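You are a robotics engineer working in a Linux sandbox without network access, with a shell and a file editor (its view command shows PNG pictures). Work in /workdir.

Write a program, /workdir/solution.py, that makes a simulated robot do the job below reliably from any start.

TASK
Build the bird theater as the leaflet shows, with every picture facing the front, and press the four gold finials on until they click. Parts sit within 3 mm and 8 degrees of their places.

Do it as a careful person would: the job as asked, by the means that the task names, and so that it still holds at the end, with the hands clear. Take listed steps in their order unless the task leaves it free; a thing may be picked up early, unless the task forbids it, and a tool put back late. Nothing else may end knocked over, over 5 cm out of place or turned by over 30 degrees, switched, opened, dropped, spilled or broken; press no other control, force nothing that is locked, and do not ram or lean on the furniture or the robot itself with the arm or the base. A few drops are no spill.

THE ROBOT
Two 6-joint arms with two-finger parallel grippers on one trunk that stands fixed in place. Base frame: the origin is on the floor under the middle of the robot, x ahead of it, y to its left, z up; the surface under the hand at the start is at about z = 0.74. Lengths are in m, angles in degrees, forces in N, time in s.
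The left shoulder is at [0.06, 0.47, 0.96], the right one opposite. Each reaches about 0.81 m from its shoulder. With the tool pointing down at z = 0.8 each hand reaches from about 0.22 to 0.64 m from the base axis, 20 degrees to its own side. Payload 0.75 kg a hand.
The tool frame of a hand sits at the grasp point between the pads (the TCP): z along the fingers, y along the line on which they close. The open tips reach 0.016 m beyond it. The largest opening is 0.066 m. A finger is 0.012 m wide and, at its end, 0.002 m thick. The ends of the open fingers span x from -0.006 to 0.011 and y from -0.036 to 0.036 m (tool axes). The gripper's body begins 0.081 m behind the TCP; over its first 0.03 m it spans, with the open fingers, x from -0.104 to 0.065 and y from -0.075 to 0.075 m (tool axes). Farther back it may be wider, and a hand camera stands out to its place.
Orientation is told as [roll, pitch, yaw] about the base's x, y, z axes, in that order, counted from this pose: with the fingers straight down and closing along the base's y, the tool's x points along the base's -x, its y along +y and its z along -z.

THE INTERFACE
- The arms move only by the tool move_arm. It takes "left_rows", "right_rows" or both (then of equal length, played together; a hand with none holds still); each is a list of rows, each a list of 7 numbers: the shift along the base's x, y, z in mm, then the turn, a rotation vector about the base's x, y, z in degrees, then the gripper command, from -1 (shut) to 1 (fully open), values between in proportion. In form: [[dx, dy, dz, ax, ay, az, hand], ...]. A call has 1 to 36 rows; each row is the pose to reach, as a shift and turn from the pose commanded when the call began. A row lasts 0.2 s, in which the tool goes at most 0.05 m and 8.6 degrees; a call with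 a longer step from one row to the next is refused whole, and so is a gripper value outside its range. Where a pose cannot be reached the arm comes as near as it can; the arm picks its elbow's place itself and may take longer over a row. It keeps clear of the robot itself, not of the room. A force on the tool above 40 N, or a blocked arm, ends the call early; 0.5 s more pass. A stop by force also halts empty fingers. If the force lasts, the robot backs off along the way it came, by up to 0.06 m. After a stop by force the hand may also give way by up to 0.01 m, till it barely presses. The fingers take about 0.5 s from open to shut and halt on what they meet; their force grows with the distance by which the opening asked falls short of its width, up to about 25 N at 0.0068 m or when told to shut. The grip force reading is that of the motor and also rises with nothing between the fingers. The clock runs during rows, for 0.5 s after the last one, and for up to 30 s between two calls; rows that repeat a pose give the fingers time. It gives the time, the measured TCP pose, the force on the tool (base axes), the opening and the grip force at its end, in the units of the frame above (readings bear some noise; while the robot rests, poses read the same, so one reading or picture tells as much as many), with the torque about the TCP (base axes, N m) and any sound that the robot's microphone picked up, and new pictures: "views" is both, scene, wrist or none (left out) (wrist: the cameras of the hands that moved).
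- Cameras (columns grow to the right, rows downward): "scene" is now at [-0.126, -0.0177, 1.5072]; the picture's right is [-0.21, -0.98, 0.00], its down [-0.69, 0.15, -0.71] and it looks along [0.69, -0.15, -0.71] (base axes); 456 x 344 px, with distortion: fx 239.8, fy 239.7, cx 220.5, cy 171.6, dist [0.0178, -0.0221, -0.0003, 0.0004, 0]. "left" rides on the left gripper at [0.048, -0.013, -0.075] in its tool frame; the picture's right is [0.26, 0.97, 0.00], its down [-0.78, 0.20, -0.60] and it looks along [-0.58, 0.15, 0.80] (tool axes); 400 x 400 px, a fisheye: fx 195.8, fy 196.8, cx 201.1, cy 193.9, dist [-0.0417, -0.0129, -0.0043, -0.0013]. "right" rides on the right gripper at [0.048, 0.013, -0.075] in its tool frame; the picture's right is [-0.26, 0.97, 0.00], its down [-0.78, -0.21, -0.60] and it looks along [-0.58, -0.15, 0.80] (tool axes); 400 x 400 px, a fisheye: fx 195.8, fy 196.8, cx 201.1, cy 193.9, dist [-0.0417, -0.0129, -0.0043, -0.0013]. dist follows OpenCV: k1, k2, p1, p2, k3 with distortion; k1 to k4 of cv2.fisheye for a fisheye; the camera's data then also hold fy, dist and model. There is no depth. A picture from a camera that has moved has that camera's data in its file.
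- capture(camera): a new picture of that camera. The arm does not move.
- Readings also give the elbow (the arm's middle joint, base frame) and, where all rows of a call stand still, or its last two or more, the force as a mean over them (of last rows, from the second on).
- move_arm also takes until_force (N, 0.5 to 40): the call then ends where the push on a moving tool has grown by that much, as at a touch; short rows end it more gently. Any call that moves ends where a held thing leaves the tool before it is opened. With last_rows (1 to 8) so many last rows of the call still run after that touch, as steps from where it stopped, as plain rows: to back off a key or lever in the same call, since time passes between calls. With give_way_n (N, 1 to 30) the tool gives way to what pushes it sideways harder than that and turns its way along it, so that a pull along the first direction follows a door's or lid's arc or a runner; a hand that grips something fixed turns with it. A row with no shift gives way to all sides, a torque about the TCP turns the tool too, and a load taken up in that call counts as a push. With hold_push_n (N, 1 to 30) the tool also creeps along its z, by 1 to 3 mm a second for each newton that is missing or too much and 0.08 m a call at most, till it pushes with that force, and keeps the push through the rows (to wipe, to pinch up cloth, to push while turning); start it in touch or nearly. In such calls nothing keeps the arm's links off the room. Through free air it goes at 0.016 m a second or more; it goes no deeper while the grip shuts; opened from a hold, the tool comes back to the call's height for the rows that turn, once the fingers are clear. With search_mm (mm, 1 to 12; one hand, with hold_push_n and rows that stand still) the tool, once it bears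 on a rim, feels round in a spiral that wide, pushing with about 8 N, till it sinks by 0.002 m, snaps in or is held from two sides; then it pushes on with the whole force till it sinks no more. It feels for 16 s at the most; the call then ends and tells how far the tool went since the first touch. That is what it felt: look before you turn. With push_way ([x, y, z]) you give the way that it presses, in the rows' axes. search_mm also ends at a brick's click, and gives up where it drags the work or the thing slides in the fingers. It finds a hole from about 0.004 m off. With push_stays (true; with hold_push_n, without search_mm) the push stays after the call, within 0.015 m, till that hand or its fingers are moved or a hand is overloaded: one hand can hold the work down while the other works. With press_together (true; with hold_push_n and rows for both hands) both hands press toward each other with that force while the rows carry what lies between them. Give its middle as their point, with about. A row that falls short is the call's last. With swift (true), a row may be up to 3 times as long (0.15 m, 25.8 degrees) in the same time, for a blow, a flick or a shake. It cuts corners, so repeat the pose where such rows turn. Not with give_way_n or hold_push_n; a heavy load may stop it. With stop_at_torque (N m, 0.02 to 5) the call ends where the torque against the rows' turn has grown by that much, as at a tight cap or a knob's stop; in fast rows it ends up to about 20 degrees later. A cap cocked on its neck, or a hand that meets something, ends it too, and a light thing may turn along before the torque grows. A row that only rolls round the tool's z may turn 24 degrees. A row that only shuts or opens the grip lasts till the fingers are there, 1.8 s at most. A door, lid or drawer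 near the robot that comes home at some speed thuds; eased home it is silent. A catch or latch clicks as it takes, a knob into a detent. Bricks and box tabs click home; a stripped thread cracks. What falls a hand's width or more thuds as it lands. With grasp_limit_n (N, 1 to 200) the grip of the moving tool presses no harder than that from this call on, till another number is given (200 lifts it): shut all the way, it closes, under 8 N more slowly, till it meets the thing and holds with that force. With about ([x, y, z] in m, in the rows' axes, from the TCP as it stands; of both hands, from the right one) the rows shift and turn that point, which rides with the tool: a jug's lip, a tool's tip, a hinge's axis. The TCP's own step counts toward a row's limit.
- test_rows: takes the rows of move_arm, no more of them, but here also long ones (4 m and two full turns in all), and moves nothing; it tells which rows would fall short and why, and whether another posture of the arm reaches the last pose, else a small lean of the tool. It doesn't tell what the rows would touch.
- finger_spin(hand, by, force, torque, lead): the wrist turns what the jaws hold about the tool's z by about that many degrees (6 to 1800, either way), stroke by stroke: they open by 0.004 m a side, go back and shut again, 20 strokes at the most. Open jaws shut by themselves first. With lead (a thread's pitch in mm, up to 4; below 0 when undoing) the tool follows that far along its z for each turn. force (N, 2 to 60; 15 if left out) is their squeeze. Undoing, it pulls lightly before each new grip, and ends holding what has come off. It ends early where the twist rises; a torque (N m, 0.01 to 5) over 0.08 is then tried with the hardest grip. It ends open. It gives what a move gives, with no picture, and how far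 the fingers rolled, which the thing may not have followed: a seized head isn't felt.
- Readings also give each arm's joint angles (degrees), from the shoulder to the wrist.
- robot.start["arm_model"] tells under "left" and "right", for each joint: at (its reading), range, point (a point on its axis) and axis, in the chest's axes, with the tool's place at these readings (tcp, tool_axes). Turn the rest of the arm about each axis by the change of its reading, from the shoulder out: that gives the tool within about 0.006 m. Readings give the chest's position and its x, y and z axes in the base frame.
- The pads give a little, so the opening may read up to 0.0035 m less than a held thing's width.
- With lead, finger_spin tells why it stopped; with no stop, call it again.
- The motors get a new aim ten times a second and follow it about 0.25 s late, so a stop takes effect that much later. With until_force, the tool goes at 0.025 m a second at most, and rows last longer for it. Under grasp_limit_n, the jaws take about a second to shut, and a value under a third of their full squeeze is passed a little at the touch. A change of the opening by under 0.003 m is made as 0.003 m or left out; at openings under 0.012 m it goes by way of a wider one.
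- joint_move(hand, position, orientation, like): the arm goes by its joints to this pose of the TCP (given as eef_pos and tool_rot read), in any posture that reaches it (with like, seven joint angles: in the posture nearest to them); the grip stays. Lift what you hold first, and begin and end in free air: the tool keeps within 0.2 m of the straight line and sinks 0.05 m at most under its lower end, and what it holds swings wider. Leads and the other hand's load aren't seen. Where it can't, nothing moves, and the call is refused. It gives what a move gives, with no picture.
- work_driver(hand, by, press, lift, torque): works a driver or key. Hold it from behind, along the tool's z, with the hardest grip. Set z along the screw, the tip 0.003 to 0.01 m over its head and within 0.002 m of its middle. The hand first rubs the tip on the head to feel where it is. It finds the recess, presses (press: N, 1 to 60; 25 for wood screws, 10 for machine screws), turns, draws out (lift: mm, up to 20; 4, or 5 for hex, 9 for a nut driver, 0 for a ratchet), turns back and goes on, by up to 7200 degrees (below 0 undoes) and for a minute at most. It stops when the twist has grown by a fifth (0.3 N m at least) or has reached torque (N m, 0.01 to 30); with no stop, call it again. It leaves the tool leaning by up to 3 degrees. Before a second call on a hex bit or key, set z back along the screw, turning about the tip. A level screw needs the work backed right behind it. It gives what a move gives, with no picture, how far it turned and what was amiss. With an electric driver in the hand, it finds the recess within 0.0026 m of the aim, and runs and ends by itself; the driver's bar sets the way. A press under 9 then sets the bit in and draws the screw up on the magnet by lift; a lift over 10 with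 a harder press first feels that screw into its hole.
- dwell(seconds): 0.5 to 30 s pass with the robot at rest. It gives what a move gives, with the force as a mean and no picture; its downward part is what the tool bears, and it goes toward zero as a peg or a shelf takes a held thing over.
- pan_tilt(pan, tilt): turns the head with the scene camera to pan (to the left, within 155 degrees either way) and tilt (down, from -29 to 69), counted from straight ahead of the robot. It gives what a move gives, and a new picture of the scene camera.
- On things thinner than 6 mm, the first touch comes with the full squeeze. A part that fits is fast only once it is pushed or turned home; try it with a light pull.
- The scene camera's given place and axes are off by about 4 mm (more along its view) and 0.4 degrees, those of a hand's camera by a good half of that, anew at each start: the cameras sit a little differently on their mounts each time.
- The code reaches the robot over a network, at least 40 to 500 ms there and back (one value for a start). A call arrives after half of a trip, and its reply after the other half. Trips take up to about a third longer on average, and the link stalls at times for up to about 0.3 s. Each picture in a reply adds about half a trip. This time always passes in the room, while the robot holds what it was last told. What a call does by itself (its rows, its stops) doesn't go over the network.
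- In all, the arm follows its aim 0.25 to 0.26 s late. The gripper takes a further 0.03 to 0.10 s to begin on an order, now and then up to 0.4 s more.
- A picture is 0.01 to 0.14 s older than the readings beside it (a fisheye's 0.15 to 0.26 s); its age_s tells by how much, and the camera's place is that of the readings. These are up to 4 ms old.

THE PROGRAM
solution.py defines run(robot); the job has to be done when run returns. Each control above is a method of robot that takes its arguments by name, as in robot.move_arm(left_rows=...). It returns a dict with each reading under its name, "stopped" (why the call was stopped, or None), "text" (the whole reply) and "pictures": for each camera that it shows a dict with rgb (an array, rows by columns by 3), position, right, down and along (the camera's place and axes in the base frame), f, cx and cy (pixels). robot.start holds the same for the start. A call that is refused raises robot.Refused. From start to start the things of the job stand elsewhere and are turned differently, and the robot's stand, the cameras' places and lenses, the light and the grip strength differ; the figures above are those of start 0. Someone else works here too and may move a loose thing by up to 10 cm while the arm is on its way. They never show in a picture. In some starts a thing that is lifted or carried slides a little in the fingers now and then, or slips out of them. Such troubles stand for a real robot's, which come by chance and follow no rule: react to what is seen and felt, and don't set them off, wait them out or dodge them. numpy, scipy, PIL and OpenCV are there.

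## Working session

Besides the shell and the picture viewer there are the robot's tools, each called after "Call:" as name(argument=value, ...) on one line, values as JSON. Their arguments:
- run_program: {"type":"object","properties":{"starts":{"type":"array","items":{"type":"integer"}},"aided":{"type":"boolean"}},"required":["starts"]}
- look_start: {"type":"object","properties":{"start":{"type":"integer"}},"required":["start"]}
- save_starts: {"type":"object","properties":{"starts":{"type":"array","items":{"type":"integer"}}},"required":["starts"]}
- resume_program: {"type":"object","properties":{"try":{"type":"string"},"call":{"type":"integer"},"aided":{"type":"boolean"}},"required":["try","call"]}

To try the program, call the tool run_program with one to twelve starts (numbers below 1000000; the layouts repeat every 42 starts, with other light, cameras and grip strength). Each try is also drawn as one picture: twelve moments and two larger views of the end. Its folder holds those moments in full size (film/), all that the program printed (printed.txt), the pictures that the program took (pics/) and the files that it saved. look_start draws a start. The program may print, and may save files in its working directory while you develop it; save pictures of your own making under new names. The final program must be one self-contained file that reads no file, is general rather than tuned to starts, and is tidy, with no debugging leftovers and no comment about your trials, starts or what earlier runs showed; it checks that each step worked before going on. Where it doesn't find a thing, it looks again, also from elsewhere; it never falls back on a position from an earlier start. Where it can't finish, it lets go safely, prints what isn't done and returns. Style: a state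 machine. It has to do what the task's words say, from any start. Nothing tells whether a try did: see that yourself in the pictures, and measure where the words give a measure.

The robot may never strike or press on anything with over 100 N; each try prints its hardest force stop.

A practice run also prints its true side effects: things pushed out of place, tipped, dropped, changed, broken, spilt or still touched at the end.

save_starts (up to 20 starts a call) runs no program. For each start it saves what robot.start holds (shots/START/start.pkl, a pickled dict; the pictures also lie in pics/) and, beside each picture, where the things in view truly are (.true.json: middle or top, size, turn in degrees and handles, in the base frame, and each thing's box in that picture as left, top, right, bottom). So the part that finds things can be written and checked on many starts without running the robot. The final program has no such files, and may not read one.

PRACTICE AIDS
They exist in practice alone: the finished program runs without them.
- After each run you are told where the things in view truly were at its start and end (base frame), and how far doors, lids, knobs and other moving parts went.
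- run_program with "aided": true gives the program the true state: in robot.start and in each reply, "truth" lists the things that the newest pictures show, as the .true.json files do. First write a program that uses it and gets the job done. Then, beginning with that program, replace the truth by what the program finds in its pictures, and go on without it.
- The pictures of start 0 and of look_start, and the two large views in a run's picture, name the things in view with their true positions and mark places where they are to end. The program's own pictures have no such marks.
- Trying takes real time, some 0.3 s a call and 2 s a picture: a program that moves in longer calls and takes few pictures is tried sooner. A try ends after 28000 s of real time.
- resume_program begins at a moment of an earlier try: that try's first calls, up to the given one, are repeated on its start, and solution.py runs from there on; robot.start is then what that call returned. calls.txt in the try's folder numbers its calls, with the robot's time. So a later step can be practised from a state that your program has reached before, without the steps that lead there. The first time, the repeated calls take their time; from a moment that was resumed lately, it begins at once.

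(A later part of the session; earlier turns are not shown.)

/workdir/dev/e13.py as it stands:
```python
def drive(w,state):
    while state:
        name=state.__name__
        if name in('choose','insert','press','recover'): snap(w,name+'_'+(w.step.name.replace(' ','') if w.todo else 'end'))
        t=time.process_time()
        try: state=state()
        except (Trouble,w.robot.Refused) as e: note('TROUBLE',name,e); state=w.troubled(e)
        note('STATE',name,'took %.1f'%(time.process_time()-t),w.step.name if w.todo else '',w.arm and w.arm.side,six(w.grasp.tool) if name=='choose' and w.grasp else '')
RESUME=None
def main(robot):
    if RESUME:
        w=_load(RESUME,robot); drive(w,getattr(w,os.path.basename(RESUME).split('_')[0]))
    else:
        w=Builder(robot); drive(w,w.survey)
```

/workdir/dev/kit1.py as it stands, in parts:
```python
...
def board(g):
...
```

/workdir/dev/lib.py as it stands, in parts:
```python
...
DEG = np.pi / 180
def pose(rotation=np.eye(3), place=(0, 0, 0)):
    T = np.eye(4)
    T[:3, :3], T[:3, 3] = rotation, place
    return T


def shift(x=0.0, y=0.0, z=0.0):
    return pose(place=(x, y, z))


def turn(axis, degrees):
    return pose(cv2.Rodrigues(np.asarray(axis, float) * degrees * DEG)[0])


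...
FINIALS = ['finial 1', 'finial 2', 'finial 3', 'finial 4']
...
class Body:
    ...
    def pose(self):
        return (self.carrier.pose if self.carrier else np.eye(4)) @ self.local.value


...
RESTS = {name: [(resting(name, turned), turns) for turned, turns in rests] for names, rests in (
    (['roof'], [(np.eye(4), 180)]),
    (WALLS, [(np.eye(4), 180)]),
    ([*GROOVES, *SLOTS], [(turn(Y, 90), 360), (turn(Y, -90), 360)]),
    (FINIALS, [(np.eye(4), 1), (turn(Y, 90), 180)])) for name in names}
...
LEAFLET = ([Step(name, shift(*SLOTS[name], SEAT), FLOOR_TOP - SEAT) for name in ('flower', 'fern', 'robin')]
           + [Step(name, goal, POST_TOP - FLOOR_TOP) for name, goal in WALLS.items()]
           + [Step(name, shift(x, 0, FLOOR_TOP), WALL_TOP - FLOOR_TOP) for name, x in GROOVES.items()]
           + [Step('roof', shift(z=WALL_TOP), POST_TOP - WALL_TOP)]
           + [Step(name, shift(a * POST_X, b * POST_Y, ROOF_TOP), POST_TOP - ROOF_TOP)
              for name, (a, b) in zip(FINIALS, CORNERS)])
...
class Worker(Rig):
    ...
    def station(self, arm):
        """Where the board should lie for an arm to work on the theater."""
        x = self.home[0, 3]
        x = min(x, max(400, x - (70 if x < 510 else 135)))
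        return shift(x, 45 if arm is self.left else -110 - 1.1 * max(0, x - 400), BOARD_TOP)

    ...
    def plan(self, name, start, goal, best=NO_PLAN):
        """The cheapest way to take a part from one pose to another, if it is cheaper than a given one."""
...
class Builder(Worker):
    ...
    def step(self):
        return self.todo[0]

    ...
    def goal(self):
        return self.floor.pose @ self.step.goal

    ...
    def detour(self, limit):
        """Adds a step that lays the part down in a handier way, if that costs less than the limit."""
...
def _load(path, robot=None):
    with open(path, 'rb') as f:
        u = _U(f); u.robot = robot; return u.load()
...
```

```bash
cd /workdir/dev; cat > t21.py <<'E'
from lib import *
from lib import _load
def world(x,y):
    w=_load('/workdir/runs/019_start21/snap/choose_finial1_165.pkl'); w.views=[]; w.inspected=set(FINIALS); w.origin=None; w.tours=1
    for a,b in (('right wall','wall 1'),('left wall','wall 2')): w.bodies[b]=w.bodies.pop(a); w.bodies[b].name=b
    for b in w.bodies.values(): b.lost=False
    w.home=shift(x,y,750); w.board.local.value=w.station(w.right); return w
if __name__=='__main__':
  x=int(sys.argv[1])
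  w=world(x,0); print(w.board.pose[:3,3])
  for k in (1,2,3): w.bodies[FINIALS[k]].lost=True
  for post in range(4):
    out=[]; t0=time.time()
    for yaw in [None]+list(range(0,360,30)):
        w.todo=[LEAFLET[-4+post]._replace(name='finial 1')]
        w.bodies['finial 1'].local.value=shift(-48,-180)@(np.eye(4) if yaw is None else turn(Z,yaw)@RESTS['finial 1'][1][0])
        p=w.plan('finial 1',w.bodies['finial 1'].pose,w.goal)
        s='%s:%.1f'%(yaw,p.cost)+('' if p.arm is None else '%s%s%d'%(p.arm.side[0],'S' if p.board is not None else '',np.arccos(-p.grasp.tool[2,2])/DEG))
        if p.cost>5 and post in(0,3):
            t=time.time(); d=w.detour(p.cost-2); s+='>%s/%.0fs'%(d and (round(np.arctan2(*w.step.goal[1::-1,2])/DEG) if w.step.goal[2,2]<.5 else 'st'),time.time()-t)
        out.append(s)
    print(post,' '.join(out),'%.0fs'%(time.time()-t0),flush=True)
E
export OMP_NUM_THREADS=1 OPENBLAS_NUM_THREADS=1; python3 t21.py 400 > /tmp/a 2>&1 & python3 t21.py 595 > /tmp/b 2>&1; wait; cat /tmp/a /tmp/b
```

```text
[ 400. -110.  750.]
0 None:1.5r15 0:3.3r44 30:inf>-30/10s 60:inf>-30/10s 90:3.7r59 120:inf>-30/12s 150:3.3r44 180:6.1rS44>False/8s 210:inf>-30/9s 240:inf>-30/8s 270:3.5r60 300:3.2r44 330:3.3r44 64s
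1 None:0.6r0 0:3.2r74 30:3.2r74 60:inf 90:6.4lS59 120:3.5r74 150:3.4r44 180:4.9r74 210:inf 240:4.2r74 270:3.3r60 300:3.3r74 330:3.2r74 7s
2 None:0.5r0 0:3.0r90 30:3.0r90 60:3.1r89 90:3.0r89 120:2.9r89 150:2.8r89 180:2.8r89 210:2.7r89 240:3.2r89 270:3.0r75 300:3.0r75 330:2.9r89 7s
3 None:0.5r0 0:3.1r74 30:3.2r74 60:inf>30/11s 90:3.4r59 120:3.4r74 150:3.3r44 180:4.7rS59 210:5.8rS74>False/8s 240:4.1r74 270:3.2r59 300:3.2r44 330:3.2r74 25s
[ 460. -176.  750.]
0 None:1.4r15 0:3.2r60 30:inf>0/9s 60:inf>120/10s 90:3.5r59 120:inf>120/12s 150:3.5r59 180:inf>120/11s 210:inf>-30/8s 240:3.5r59 270:3.2r44 300:3.2r44 330:3.2r60 57s
1 None:0.6r0 0:3.1r74 30:3.2r74 60:3.2r75 90:3.1r75 120:3.0r75 150:3.1r75 180:3.5r75 210:3.6r75 240:3.1r75 270:3.0r75 300:3.1r75 330:3.2r74 6s
2 None:0.5r0 0:3.0r74 30:3.1r74 60:3.2r75 90:3.1r75 120:3.1r75 150:3.1r75 180:3.6r75 210:3.6r75 240:3.2r75 270:3.0r75 300:3.1r74 330:3.0r74 7s
3 None:0.5r0 0:3.1r74 30:3.1r74 60:3.3r75 90:3.2r75 120:3.1r75 150:3.1r75 180:3.6r75 210:3.7r75 240:3.2r75 270:3.0r75 300:3.1r75 330:3.1r74 7s
```

```bash
cd /workdir/dev
./mk e13.py
```

```text
(no output)
```

Call:
run_program(starts=[15,14,0,22], aided=true)

```text
start 15: the program ran to its end; ended at 1676 s after 750 calls; force stops 0; side effects: none; picture: runs/023_start15/film.png
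truly, at the start (base frame, m): grooved wall middle [0.566, 0.37, 0.793], turned -180.0 degrees; grooved wall middle [0.375, -0.264, 0.793], turned 90.0 degrees; sky card middle [0.54, 0.235, 0.796], turned -90.0 degrees; green hedge card middle [0.48, 0.37, 0.796], turned -90.0 degrees; yellow leaf card middle [0.435, 0.235, 0.796], turned -90.0 degrees; brown leaf card middle [0.355, 0.37, 0.796], turned -90.0 degrees; red curtain card middle [0.329, 0.235, 0.797], turned -90.0 degrees; robin cutout middle [0.335, -0.064, 0.785], turned -90.0 degrees; purple flower cutout middle [0.335, -0.125, 0.78], turned -90.0 degrees; fern cutout middle [0.335, -0.185, 0.778], turned -90.0 degrees; theater roof middle [0.533, -0.222, 0.761], turned 94.0 degrees; gold finial middle [0.377, -0.038, 0.758], turned -102.0 degrees; gold finial middle [0.397, -0.103, 0.761], turned -90.0 degrees; gold finial middle [0.379, -0.156, 0.758], turned 108.0 degrees; gold finial middle [0.393, -0.218, 0.758], turned -21.0 degrees; theater floor middle [0.445, 0.07, 0.807], turned -90.0 degrees
truly, at the end (base frame, m): grooved wall middle [0.399, -0.043, 0.807], turned -90.0 degrees; grooved wall middle [0.4, -0.175, 0.807], turned 91.0 degrees; brown leaf card middle [0.379, -0.11, 0.806], turned -89.0 degrees; red curtain card middle [0.357, -0.109, 0.806], turned -89.0 degrees; fern cutout middle [0.369, -0.139, 0.778], turned -89.0 degrees; theater roof middle [0.401, -0.108, 0.861], turned 91.0 degrees; gold finial middle [0.336, -0.218, 0.758], turned -21.0 degrees; gold finial middle [0.454, -0.041, 0.865], turned 21.0 degrees; gold finial middle [0.344, -0.042, 0.865], turned 156.0 degrees; gold finial middle [0.456, -0.175, 0.865], turned -80.0 degrees; theater floor middle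 [0.4, -0.109, 0.807], turned -89.0 degrees; theater project board middle [0.4, -0.108, 0.755], turned -89.0 degrees
Trouble: the sky card does not sit right
Trouble: the finial 4 has not clicked
Trouble: the finial 1 cannot be set in as it is held
Trouble: the finial 1 has not clicked
Trouble: there is no way to move the finial 2
Trouble: there is no way to move the finial 2
Trouble: there is no way to move the finial 2
Trouble: there is no way to move the finial 2
Trouble: there is no way to move the finial 2
Trouble: there is no way to move the finial 2
Trouble: there is no way to move the finial 2
Trouble: there is no way to move the finial 2
Not done: finial 2
Trouble: the board is not in both hands
Not done: 
Trouble: the board is not in both hands

start 14: the program ran to its end; ended at 1294 s after 565 calls; force stops 0; side effects: none; picture: runs/023_start14/film.png
truly, at the start (base frame, m): grooved wall middle [0.716, 0.32, 0.793], turned -180.0 degrees; grooved wall middle [0.525, -0.314, 0.793], turned 90.0 degrees; sky card middle [0.69, 0.185, 0.796], turned -90.0 degrees; green hedge card middle [0.63, 0.32, 0.796], turned -90.0 degrees; yellow leaf card middle [0.585, 0.185, 0.796], turned -90.0 degrees; brown leaf card middle [0.505, 0.32, 0.796], turned -90.0 degrees; red curtain card middle [0.479, 0.185, 0.797], turned -90.0 degrees; robin cutout middle [0.485, -0.114, 0.785], turned -90.0 degrees; purple flower cutout middle [0.485, -0.175, 0.78], turned -90.0 degrees; fern cutout middle [0.485, -0.235, 0.778], turned -90.0 degrees; theater roof middle [0.66, -0.18, 0.761], turned -90.0 degrees; gold finial middle [0.542, -0.091, 0.758], turned 84.0 degrees; gold finial middle [0.541, -0.167, 0.758], turned -77.0 degrees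; gold finial middle [0.547, -0.201, 0.761], turned -90.0 degrees; gold finial middle [0.537, -0.258, 0.758], turned -69.0 degrees; theater floor middle [0.595, 0.02, 0.807], turned -90.0 degrees
truly, at the end (base frame, m): grooved wall middle [0.582, 0.082, 0.807], turned -90.0 degrees; grooved wall middle [0.581, -0.051, 0.807], turned 90.0 degrees; yellow leaf card middle [0.582, 0.015, 0.806], turned -90.0 degrees; brown leaf card middle [0.561, 0.015, 0.806], turned -90.0 degrees; red curtain card middle [0.54, 0.015, 0.806], turned -90.0 degrees; purple flower cutout middle [0.571, 0.042, 0.78], turned -90.0 degrees; fern cutout middle [0.552, -0.014, 0.778], turned -90.0 degrees; theater roof middle [0.582, 0.016, 0.861], turned -90.0 degrees; gold finial middle [0.527, 0.083, 0.865], turned 170.0 degrees; gold finial middle [0.527, -0.051, 0.865], turned -66.0 degrees; gold finial middle [0.637, 0.083, 0.865], turned 8.0 degrees; gold finial middle [0.637, -0.051, 0.865], turned -71.0 degrees
Trouble: the wall 2 is not where it should be
Trouble: the wall 2 is not where it should be
Trouble: the finial 4 has not clicked

start 0: the program ran to its end; ended at 1202 s after 514 calls; force stops 0; side effects: none; picture: runs/023_start0/film.png
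truly, at the start (base frame, m): grooved wall middle [0.616, 0.22, 0.793], turned -180.0 degrees; grooved wall middle [0.425, -0.414, 0.793], turned 90.0 degrees; sky card middle [0.59, 0.085, 0.796], turned -90.0 degrees; green hedge card middle [0.53, 0.22, 0.796], turned -90.0 degrees; yellow leaf card middle [0.485, 0.085, 0.796], turned -90.0 degrees; brown leaf card middle [0.405, 0.22, 0.796], turned -90.0 degrees; red curtain card middle [0.379, 0.085, 0.797], turned -90.0 degrees; robin cutout middle [0.385, -0.214, 0.785], turned -90.0 degrees; purple flower cutout middle [0.385, -0.275, 0.78], turned -90.0 degrees; fern cutout middle [0.385, -0.335, 0.778], turned -90.0 degrees; theater roof middle [0.56, -0.28, 0.761], turned -90.0 degrees; gold finial middle [0.447, -0.205, 0.761], turned -90.0 degrees; gold finial middle [0.467, -0.253, 0.758], turned -131.0 degrees; gold finial middle [0.447, -0.301, 0.761], turned -90.0 degrees; gold finial middle [0.447, -0.349, 0.761], turned -90.0 degrees; theater floor middle [0.495, -0.08, 0.807], turned -90.0 degrees
truly, at the end (base frame, m): grooved wall middle [0.48, -0.016, 0.807], turned -90.0 degrees; grooved wall middle [0.479, -0.148, 0.807], turned 90.0 degrees; yellow leaf card middle [0.48, -0.081, 0.806], turned -90.0 degrees; brown leaf card middle [0.459, -0.082, 0.806], turned -90.0 degrees; red curtain card middle [0.438, -0.082, 0.806], turned -90.0 degrees; fern cutout middle [0.448, -0.111, 0.778], turned -90.0 degrees; theater roof middle [0.48, -0.082, 0.861], turned -90.0 degrees; gold finial middle [0.535, -0.014, 0.865], turned -171.0 degrees; gold finial middle [0.425, -0.148, 0.865], turned -72.0 degrees; gold finial middle [0.425, -0.014, 0.865], turned -52.0 degrees; gold finial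 middle [0.535, -0.148, 0.865], turned -83.0 degrees
Trouble: the wall 2 is not where it should be
Trouble: the finial 2 cannot be set in as it is held

start 22: the program ran to its end; ended at 420 s after 175 calls; force stops 0; side effects: none; picture: runs/023_start22/film.png
truly, at the start (base frame, m): grooved wall middle [0.516, 0.22, 0.793], turned -180.0 degrees; grooved wall middle [0.325, -0.414, 0.793], turned 90.0 degrees; sky card middle [0.49, 0.085, 0.796], turned -90.0 degrees; green hedge card middle [0.43, 0.22, 0.796], turned -90.0 degrees; yellow leaf card middle [0.385, 0.085, 0.796], turned -90.0 degrees; brown leaf card middle [0.305, 0.22, 0.796], turned -90.0 degrees; red curtain card middle [0.279, 0.085, 0.797], turned -90.0 degrees; robin cutout middle [0.285, -0.214, 0.785], turned -90.0 degrees; purple flower cutout middle [0.285, -0.275, 0.78], turned -90.0 degrees; fern cutout middle [0.285, -0.335, 0.778], turned -90.0 degrees; theater roof middle [0.46, -0.28, 0.761], turned -90.0 degrees; gold finial middle [0.357, -0.196, 0.758], turned 8.0 degrees; gold finial middle [0.346, -0.271, 0.758], turned -113.0 degrees; gold finial middle [0.36, -0.308, 0.758], turned -145.0 degrees; gold finial middle [0.347, -0.349, 0.761], turned -90.0 degrees; theater floor middle [0.395, -0.08, 0.807], turned -90.0 degrees
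truly, at the end (base frame, m): grooved wall middle [0.396, -0.015, 0.807], turned -90.0 degrees; grooved wall middle [0.396, -0.146, 0.807], turned 90.0 degrees; sky card middle [0.49, 0.085, 0.796], turned -90.0 degrees; green hedge card middle [0.43, 0.22, 0.796], turned -90.0 degrees; yellow leaf card middle [0.385, 0.085, 0.796], turned -90.0 degrees; brown leaf card middle [0.305, 0.22, 0.796], turned -90.0 degrees; red curtain card middle [0.279, 0.085, 0.797], turned -90.0 degrees; robin cutout middle [0.404, -0.091, 0.785], turned -90.0 degrees; purple flower cutout middle [0.385, -0.055, 0.78], turned -90.0 degrees; fern cutout middle [0.364, -0.11, 0.778], turned -90.0 degrees; theater roof middle [0.46, -0.28, 0.761], turned -90.0 degrees; gold finial middle [0.358, -0.2, 0.758], turned -75.0 degrees; gold finial middle [0.342, -0.27, 0.758], turned 164.0 degrees; gold finial middle [0.362, -0.311, 0.758], turned -63.0 degrees; gold finial middle [0.347, -0.349, 0.761], turned -90.0 degrees; theater floor middle [0.396, -0.08, 0.807], turned -90.0 degrees
Trouble: the wall 1 does not sit right
Trouble: the wall 1 is not where it should be
Trouble: the wall 1 is not where it should be
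Trouble: the wall 1 is not where it should be
Trouble: the wall 1 is not where it should be
Trouble: the wall 1 is not where it should be
Trouble: the wall 1 is not where it should be
Trouble: the wall 1 is not where it should be
Not done: wall 1, sky card, green card, yellow card, brown card, red card, roof, finial 1, finial 2, finial 3, finial 4
```

```bash
cd /workdir/runs; for s in 22 0 14; do echo == $s; grep -v " look \|SNAP\|STATE" 023_start$s/out.txt | grep -B7 -A2 TROUBLE | cut -c1-170 | head -34; done
```

```text
== 22
[132 323s]   guide 5 to 30.0 [ 0.49 -0.87 28.31 -0.15 -0.11  0.22] [1.6, -1.2, 2.2] 15.100000000000001
[133 326s]   guide 5 to 14.0 [-1.07  0.02 19.22 -0.04  0.57  0.13] [-2.2, -0.6, 12.8] 15.100000000000001
[134 333s]   guide 31 to 14.0 [-1.77  0.61 18.91  0.22  0.39  0.25] [-0.4, 0.2, 4.9] 15.100000000000001
[135 336s]   guide 7 to -2.0 [-3.44  0.99 17.51  0.32  1.22  0.12] [-7.2, 9.8, 19.9] 15.299999999999999
[136 344s]   guide 31 to -2.0 [-4.57  1.34 15.85  0.67  1.04  0.08] [-6.9, 13.7, 15.2] 15.299999999999999
[140 348s]   CONFIRM wall 1 floor 0.50 = e0.36 p0.35 
[140 348s] PLACED wall 1 [-2.81 -0.55 14.39  0.51  1.32 -0.68]
[140 348s] TROUBLE check the wall 1 does not sit right
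[146 370s]   CONFIRM wall 1 floor 0.35 = e0.21 p0.34 
[146 370s] TROUBLE fetch the wall 1 is not where it should be
[150 376s]   CONFIRM wall 1 floor 0.34 = e0.21 p0.34 
[150 376s] TROUBLE fetch the wall 1 is not where it should be
[154 383s]   CONFIRM wall 1 floor 0.32 = e0.20 p0.31 
[154 383s] TROUBLE fetch the wall 1 is not where it should be
[158 389s]   CONFIRM wall 1 floor 0.32 = e0.18 p0.35 
[158 389s] TROUBLE fetch the wall 1 is not where it should be
[162 395s]   CONFIRM wall 1 floor 0.32 = e0.18 p0.36 
[162 395s] TROUBLE fetch the wall 1 is not where it should be
[166 401s]   CONFIRM wall 1 floor 0.32 = e0.17 p0.36 
[166 401s] TROUBLE fetch the wall 1 is not where it should be
[170 407s]   CONFIRM wall 1 floor 0.36 = e0.22 p0.36 
[172 410s]   CONFIRM wall 1 floor 0.27 = e0.22 p0.11 
[172 410s] TROUBLE fetch the wall 1 is not where it should be
== 0
[78 208s]   guide 31 to 7.5 [-1.06 -1.45  7.16 -0.13 -0.12  0.15] [-6.7, -5.2, 0.9] 2.1
[79 210s]   guide 4 to 3.0 [-0.95 -1.08  1.92 -0.05 -0.09  0.04] [-2.5, -2.6, 1.8] 2.1
[80 212s]   guide 1 to -2.0 [-0.52 -0.16 -1.17  0.16 -0.14  0.05] [-6.9, -5.2, 2.7] 2.1
[84 217s]   CONFIRM robin floor 0.90 = e0.69 p0.53 
[84 217s] PLACED robin [-0.57 -0.46 -1.63  0.28  0.17  0.13]
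[86 224s]   CONFIRM wall 2 board 0.80 = e0.64 p0.39 
[88 228s]   CONFIRM wall 2 board 0.38 = e0.45 p-0.17 
[88 228s] TROUBLE fetch the wall 2 is not where it should be
[90 233s]   FIND wall 2 gain 0 presence 0.00 [-114.19  259.86   43.01] x [0.76 0.65 0.  ] z [0. 0. 1.] 0.4s
[92 241s]   BOARD [490. -75. 750.] 0.6180142722717491
--
[436 1019s]   CONFIRM finial 2 board 0.87 = e0.59 p0.71 
[438 1022s]   CONFIRM finial 2 board 0.92 = e0.60 p0.80 
[444 1038s]   CONFIRM finial 2 held 0.50 = e0.38 p0.29 [-0.39  0.01  1.31  0.02  0.02  0.01]
[446 1044s]   guide 3 to -1.0 [-0.43  0.86 -0.95 -0.24 -0.08  0.29] [-1.4, -1.5, -0.6] 15.4
[452 1061s]   FIND finial 2 gain 949 presence 0.72 [ -19.38 -191.65    8.28] x [ 0.  0. -1.] z [-0.84  0.54  0.  ] 1.5s
[454 1072s]   CONFIRM finial 2 board 0.84 = e0.54 p0.75 
[456 1075s]   CONFIRM finial 2 board 0.60 = e0.37 p0.57 
[459 1082s] TROUBLE carry the finial 2 cannot be set in as it is held
[465 1096s]   CONFIRM finial 2 held 0.88 = e0.63 p0.63 [ 1.   -0.07 -1.05 -0.   -2.55  0.19]
[468 1100s]   CONFIRM finial 2 held 0.86 = e0.61 p0.63 [ 0.87 -0.05 -0.65  0.05 -3.16  0.3 ]
== 14
[87 227s]   guide 7 to 7.5 [-0.54 -0.74  7.79  0.21  0.13 -0.04] [3.6, 2.5, -0.6] 2.2
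[88 230s]   guide 5 to 3.0 [-0.56 -0.6   2.65 -0.05  0.03 -0.06] [1.6, 0.8, 2.7] 2.2
[89 232s]   guide 3 to -2.0 [-0.    0.59 -0.86  0.28 -0.17 -0.1 ] [-2.4, -0.9, 6.5] 2.2
[93 236s]   CONFIRM robin floor 0.51 = e0.42 p0.21 
[93 236s] PLACED robin [-0.86 -0.7  -1.56  1.41 -0.89 -0.03]
[95 244s]   CONFIRM wall 2 board 0.87 = e0.57 p0.76 
[97 247s]   CONFIRM wall 2 board 0.44 = e0.37 p0.16 
[97 247s] TROUBLE fetch the wall 2 is not where it should be
[99 252s]   FIND wall 2 gain 1060 presence 0.22 [-128.98 -359.55   43.01] x [-0.2   0.98 -0.  ] z [-0. -0.  1.] 0.6s
[101 258s]   CONFIRM wall 2 board -0.04 = e0.06 p-0.25 
[101 258s] TROUBLE fetch the wall 2 is not where it should be
[105 272s]   BOARD [ 448.42 -168.11  750.  ] 0.46199692534252196
[117 293s]   FIND wall 2 gain 6421 presence 0.87 [ -69.67 -333.05   43.01] x [ 1.   -0.01 -0.  ] z [ 0. -0.  1.] 2.0s
--
[402 967s]   guide 31 to 8.5 [-0.07  0.52  8.73 -0.15 -0.09 -0.08] [-3.8, -6.9, 1.8] 15.4
[403 969s]   guide 5 to 4.0 [ 0.44  0.72  4.63  0.05 -0.24 -0.15] [-3.5, -9.3, 2.7] 15.4
[404 972s]   guide 3 to -2.0 [ 0.4   1.13  1.88  0.71 -0.14 -0.28] [-4.1, -8.7, 5.5] 15.4
[410 981s]   PRESS False calls 6 [[2.8, 1.3, 10.2], [2.7, 6.0, 13.1]]
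[414 985s]   CONFIRM finial 4 floor 1.03 = e0.70 p0.81 
[414 985s] PLACED finial 4 [ 0.51  0.32  1.01 -0.07  0.32 -0.01]
[433 1023s]   PRESS False calls 9 [[-2.9, -2.9, 16.7], [0.2, 0.1, 20.0]]
[434 1026s] TROUBLE press the finial 4 has not clicked
[438 1035s]   CONFIRM finial 4 floor 0.93 = e0.64 p0.73 
[440 1038s]   CONFIRM finial 4 floor 1.01 = e0.69 p0.81 
```

```bash
cd /workdir; ls dev dev/src runs | tail -120; wc -l dev/src/*
```

```text
dev:
e1.py
e10.py
e11.py
e12.py
e13.py
e2.py
e3.py
e4.py
e5.py
e6.py
e7.py
e8.py
e9.py
harness.py
kin.py
kit0.py
kit1.py
lib.py
mk
mkr
src
src_ctx4
t1.py
t10.py
t11.py
t12.py
t13.py
t14.py
t15.py
t16.py
t17.py
t18.py
t19.py
t2.py
t20.py
t21.py
t3.py
t4.py
t5.py
t6.py
t7.py
t8.py
t9.py
usual.py
vis.py
viz.py
xlib.py

dev/src:
10_geometry.py
20_drawing.py
30_kit.py
40_belief.py
45_search.py
50_arm.py
55_jobs.py
60_skills.py
70_builder.py

runs:
004_start1
005_start0
006_start22
007_start21
008_start21
009_start21
010_start15
011_start21
011_start22
012_start22
013_start0
014_start0
015_start0
016_start0
017_start0
018_start21
019_start21
020_start21
021_start21
022_start0
022_start1
022_start13
022_start14
022_start15
022_start16
022_start22
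022_start3
022_start31
022_start33
022_start36
022_start9
023_start0
023_start14
023_start15
023_start22
  127 dev/src/10_geometry.py
  231 dev/src/20_drawing.py
  117 dev/src/30_kit.py
  134 dev/src/40_belief.py
  200 dev/src/45_search.py
  306 dev/src/50_arm.py
   34 dev/src/55_jobs.py
  296 dev/src/60_skills.py
  341 dev/src/70_builder.py
 1786 total
```

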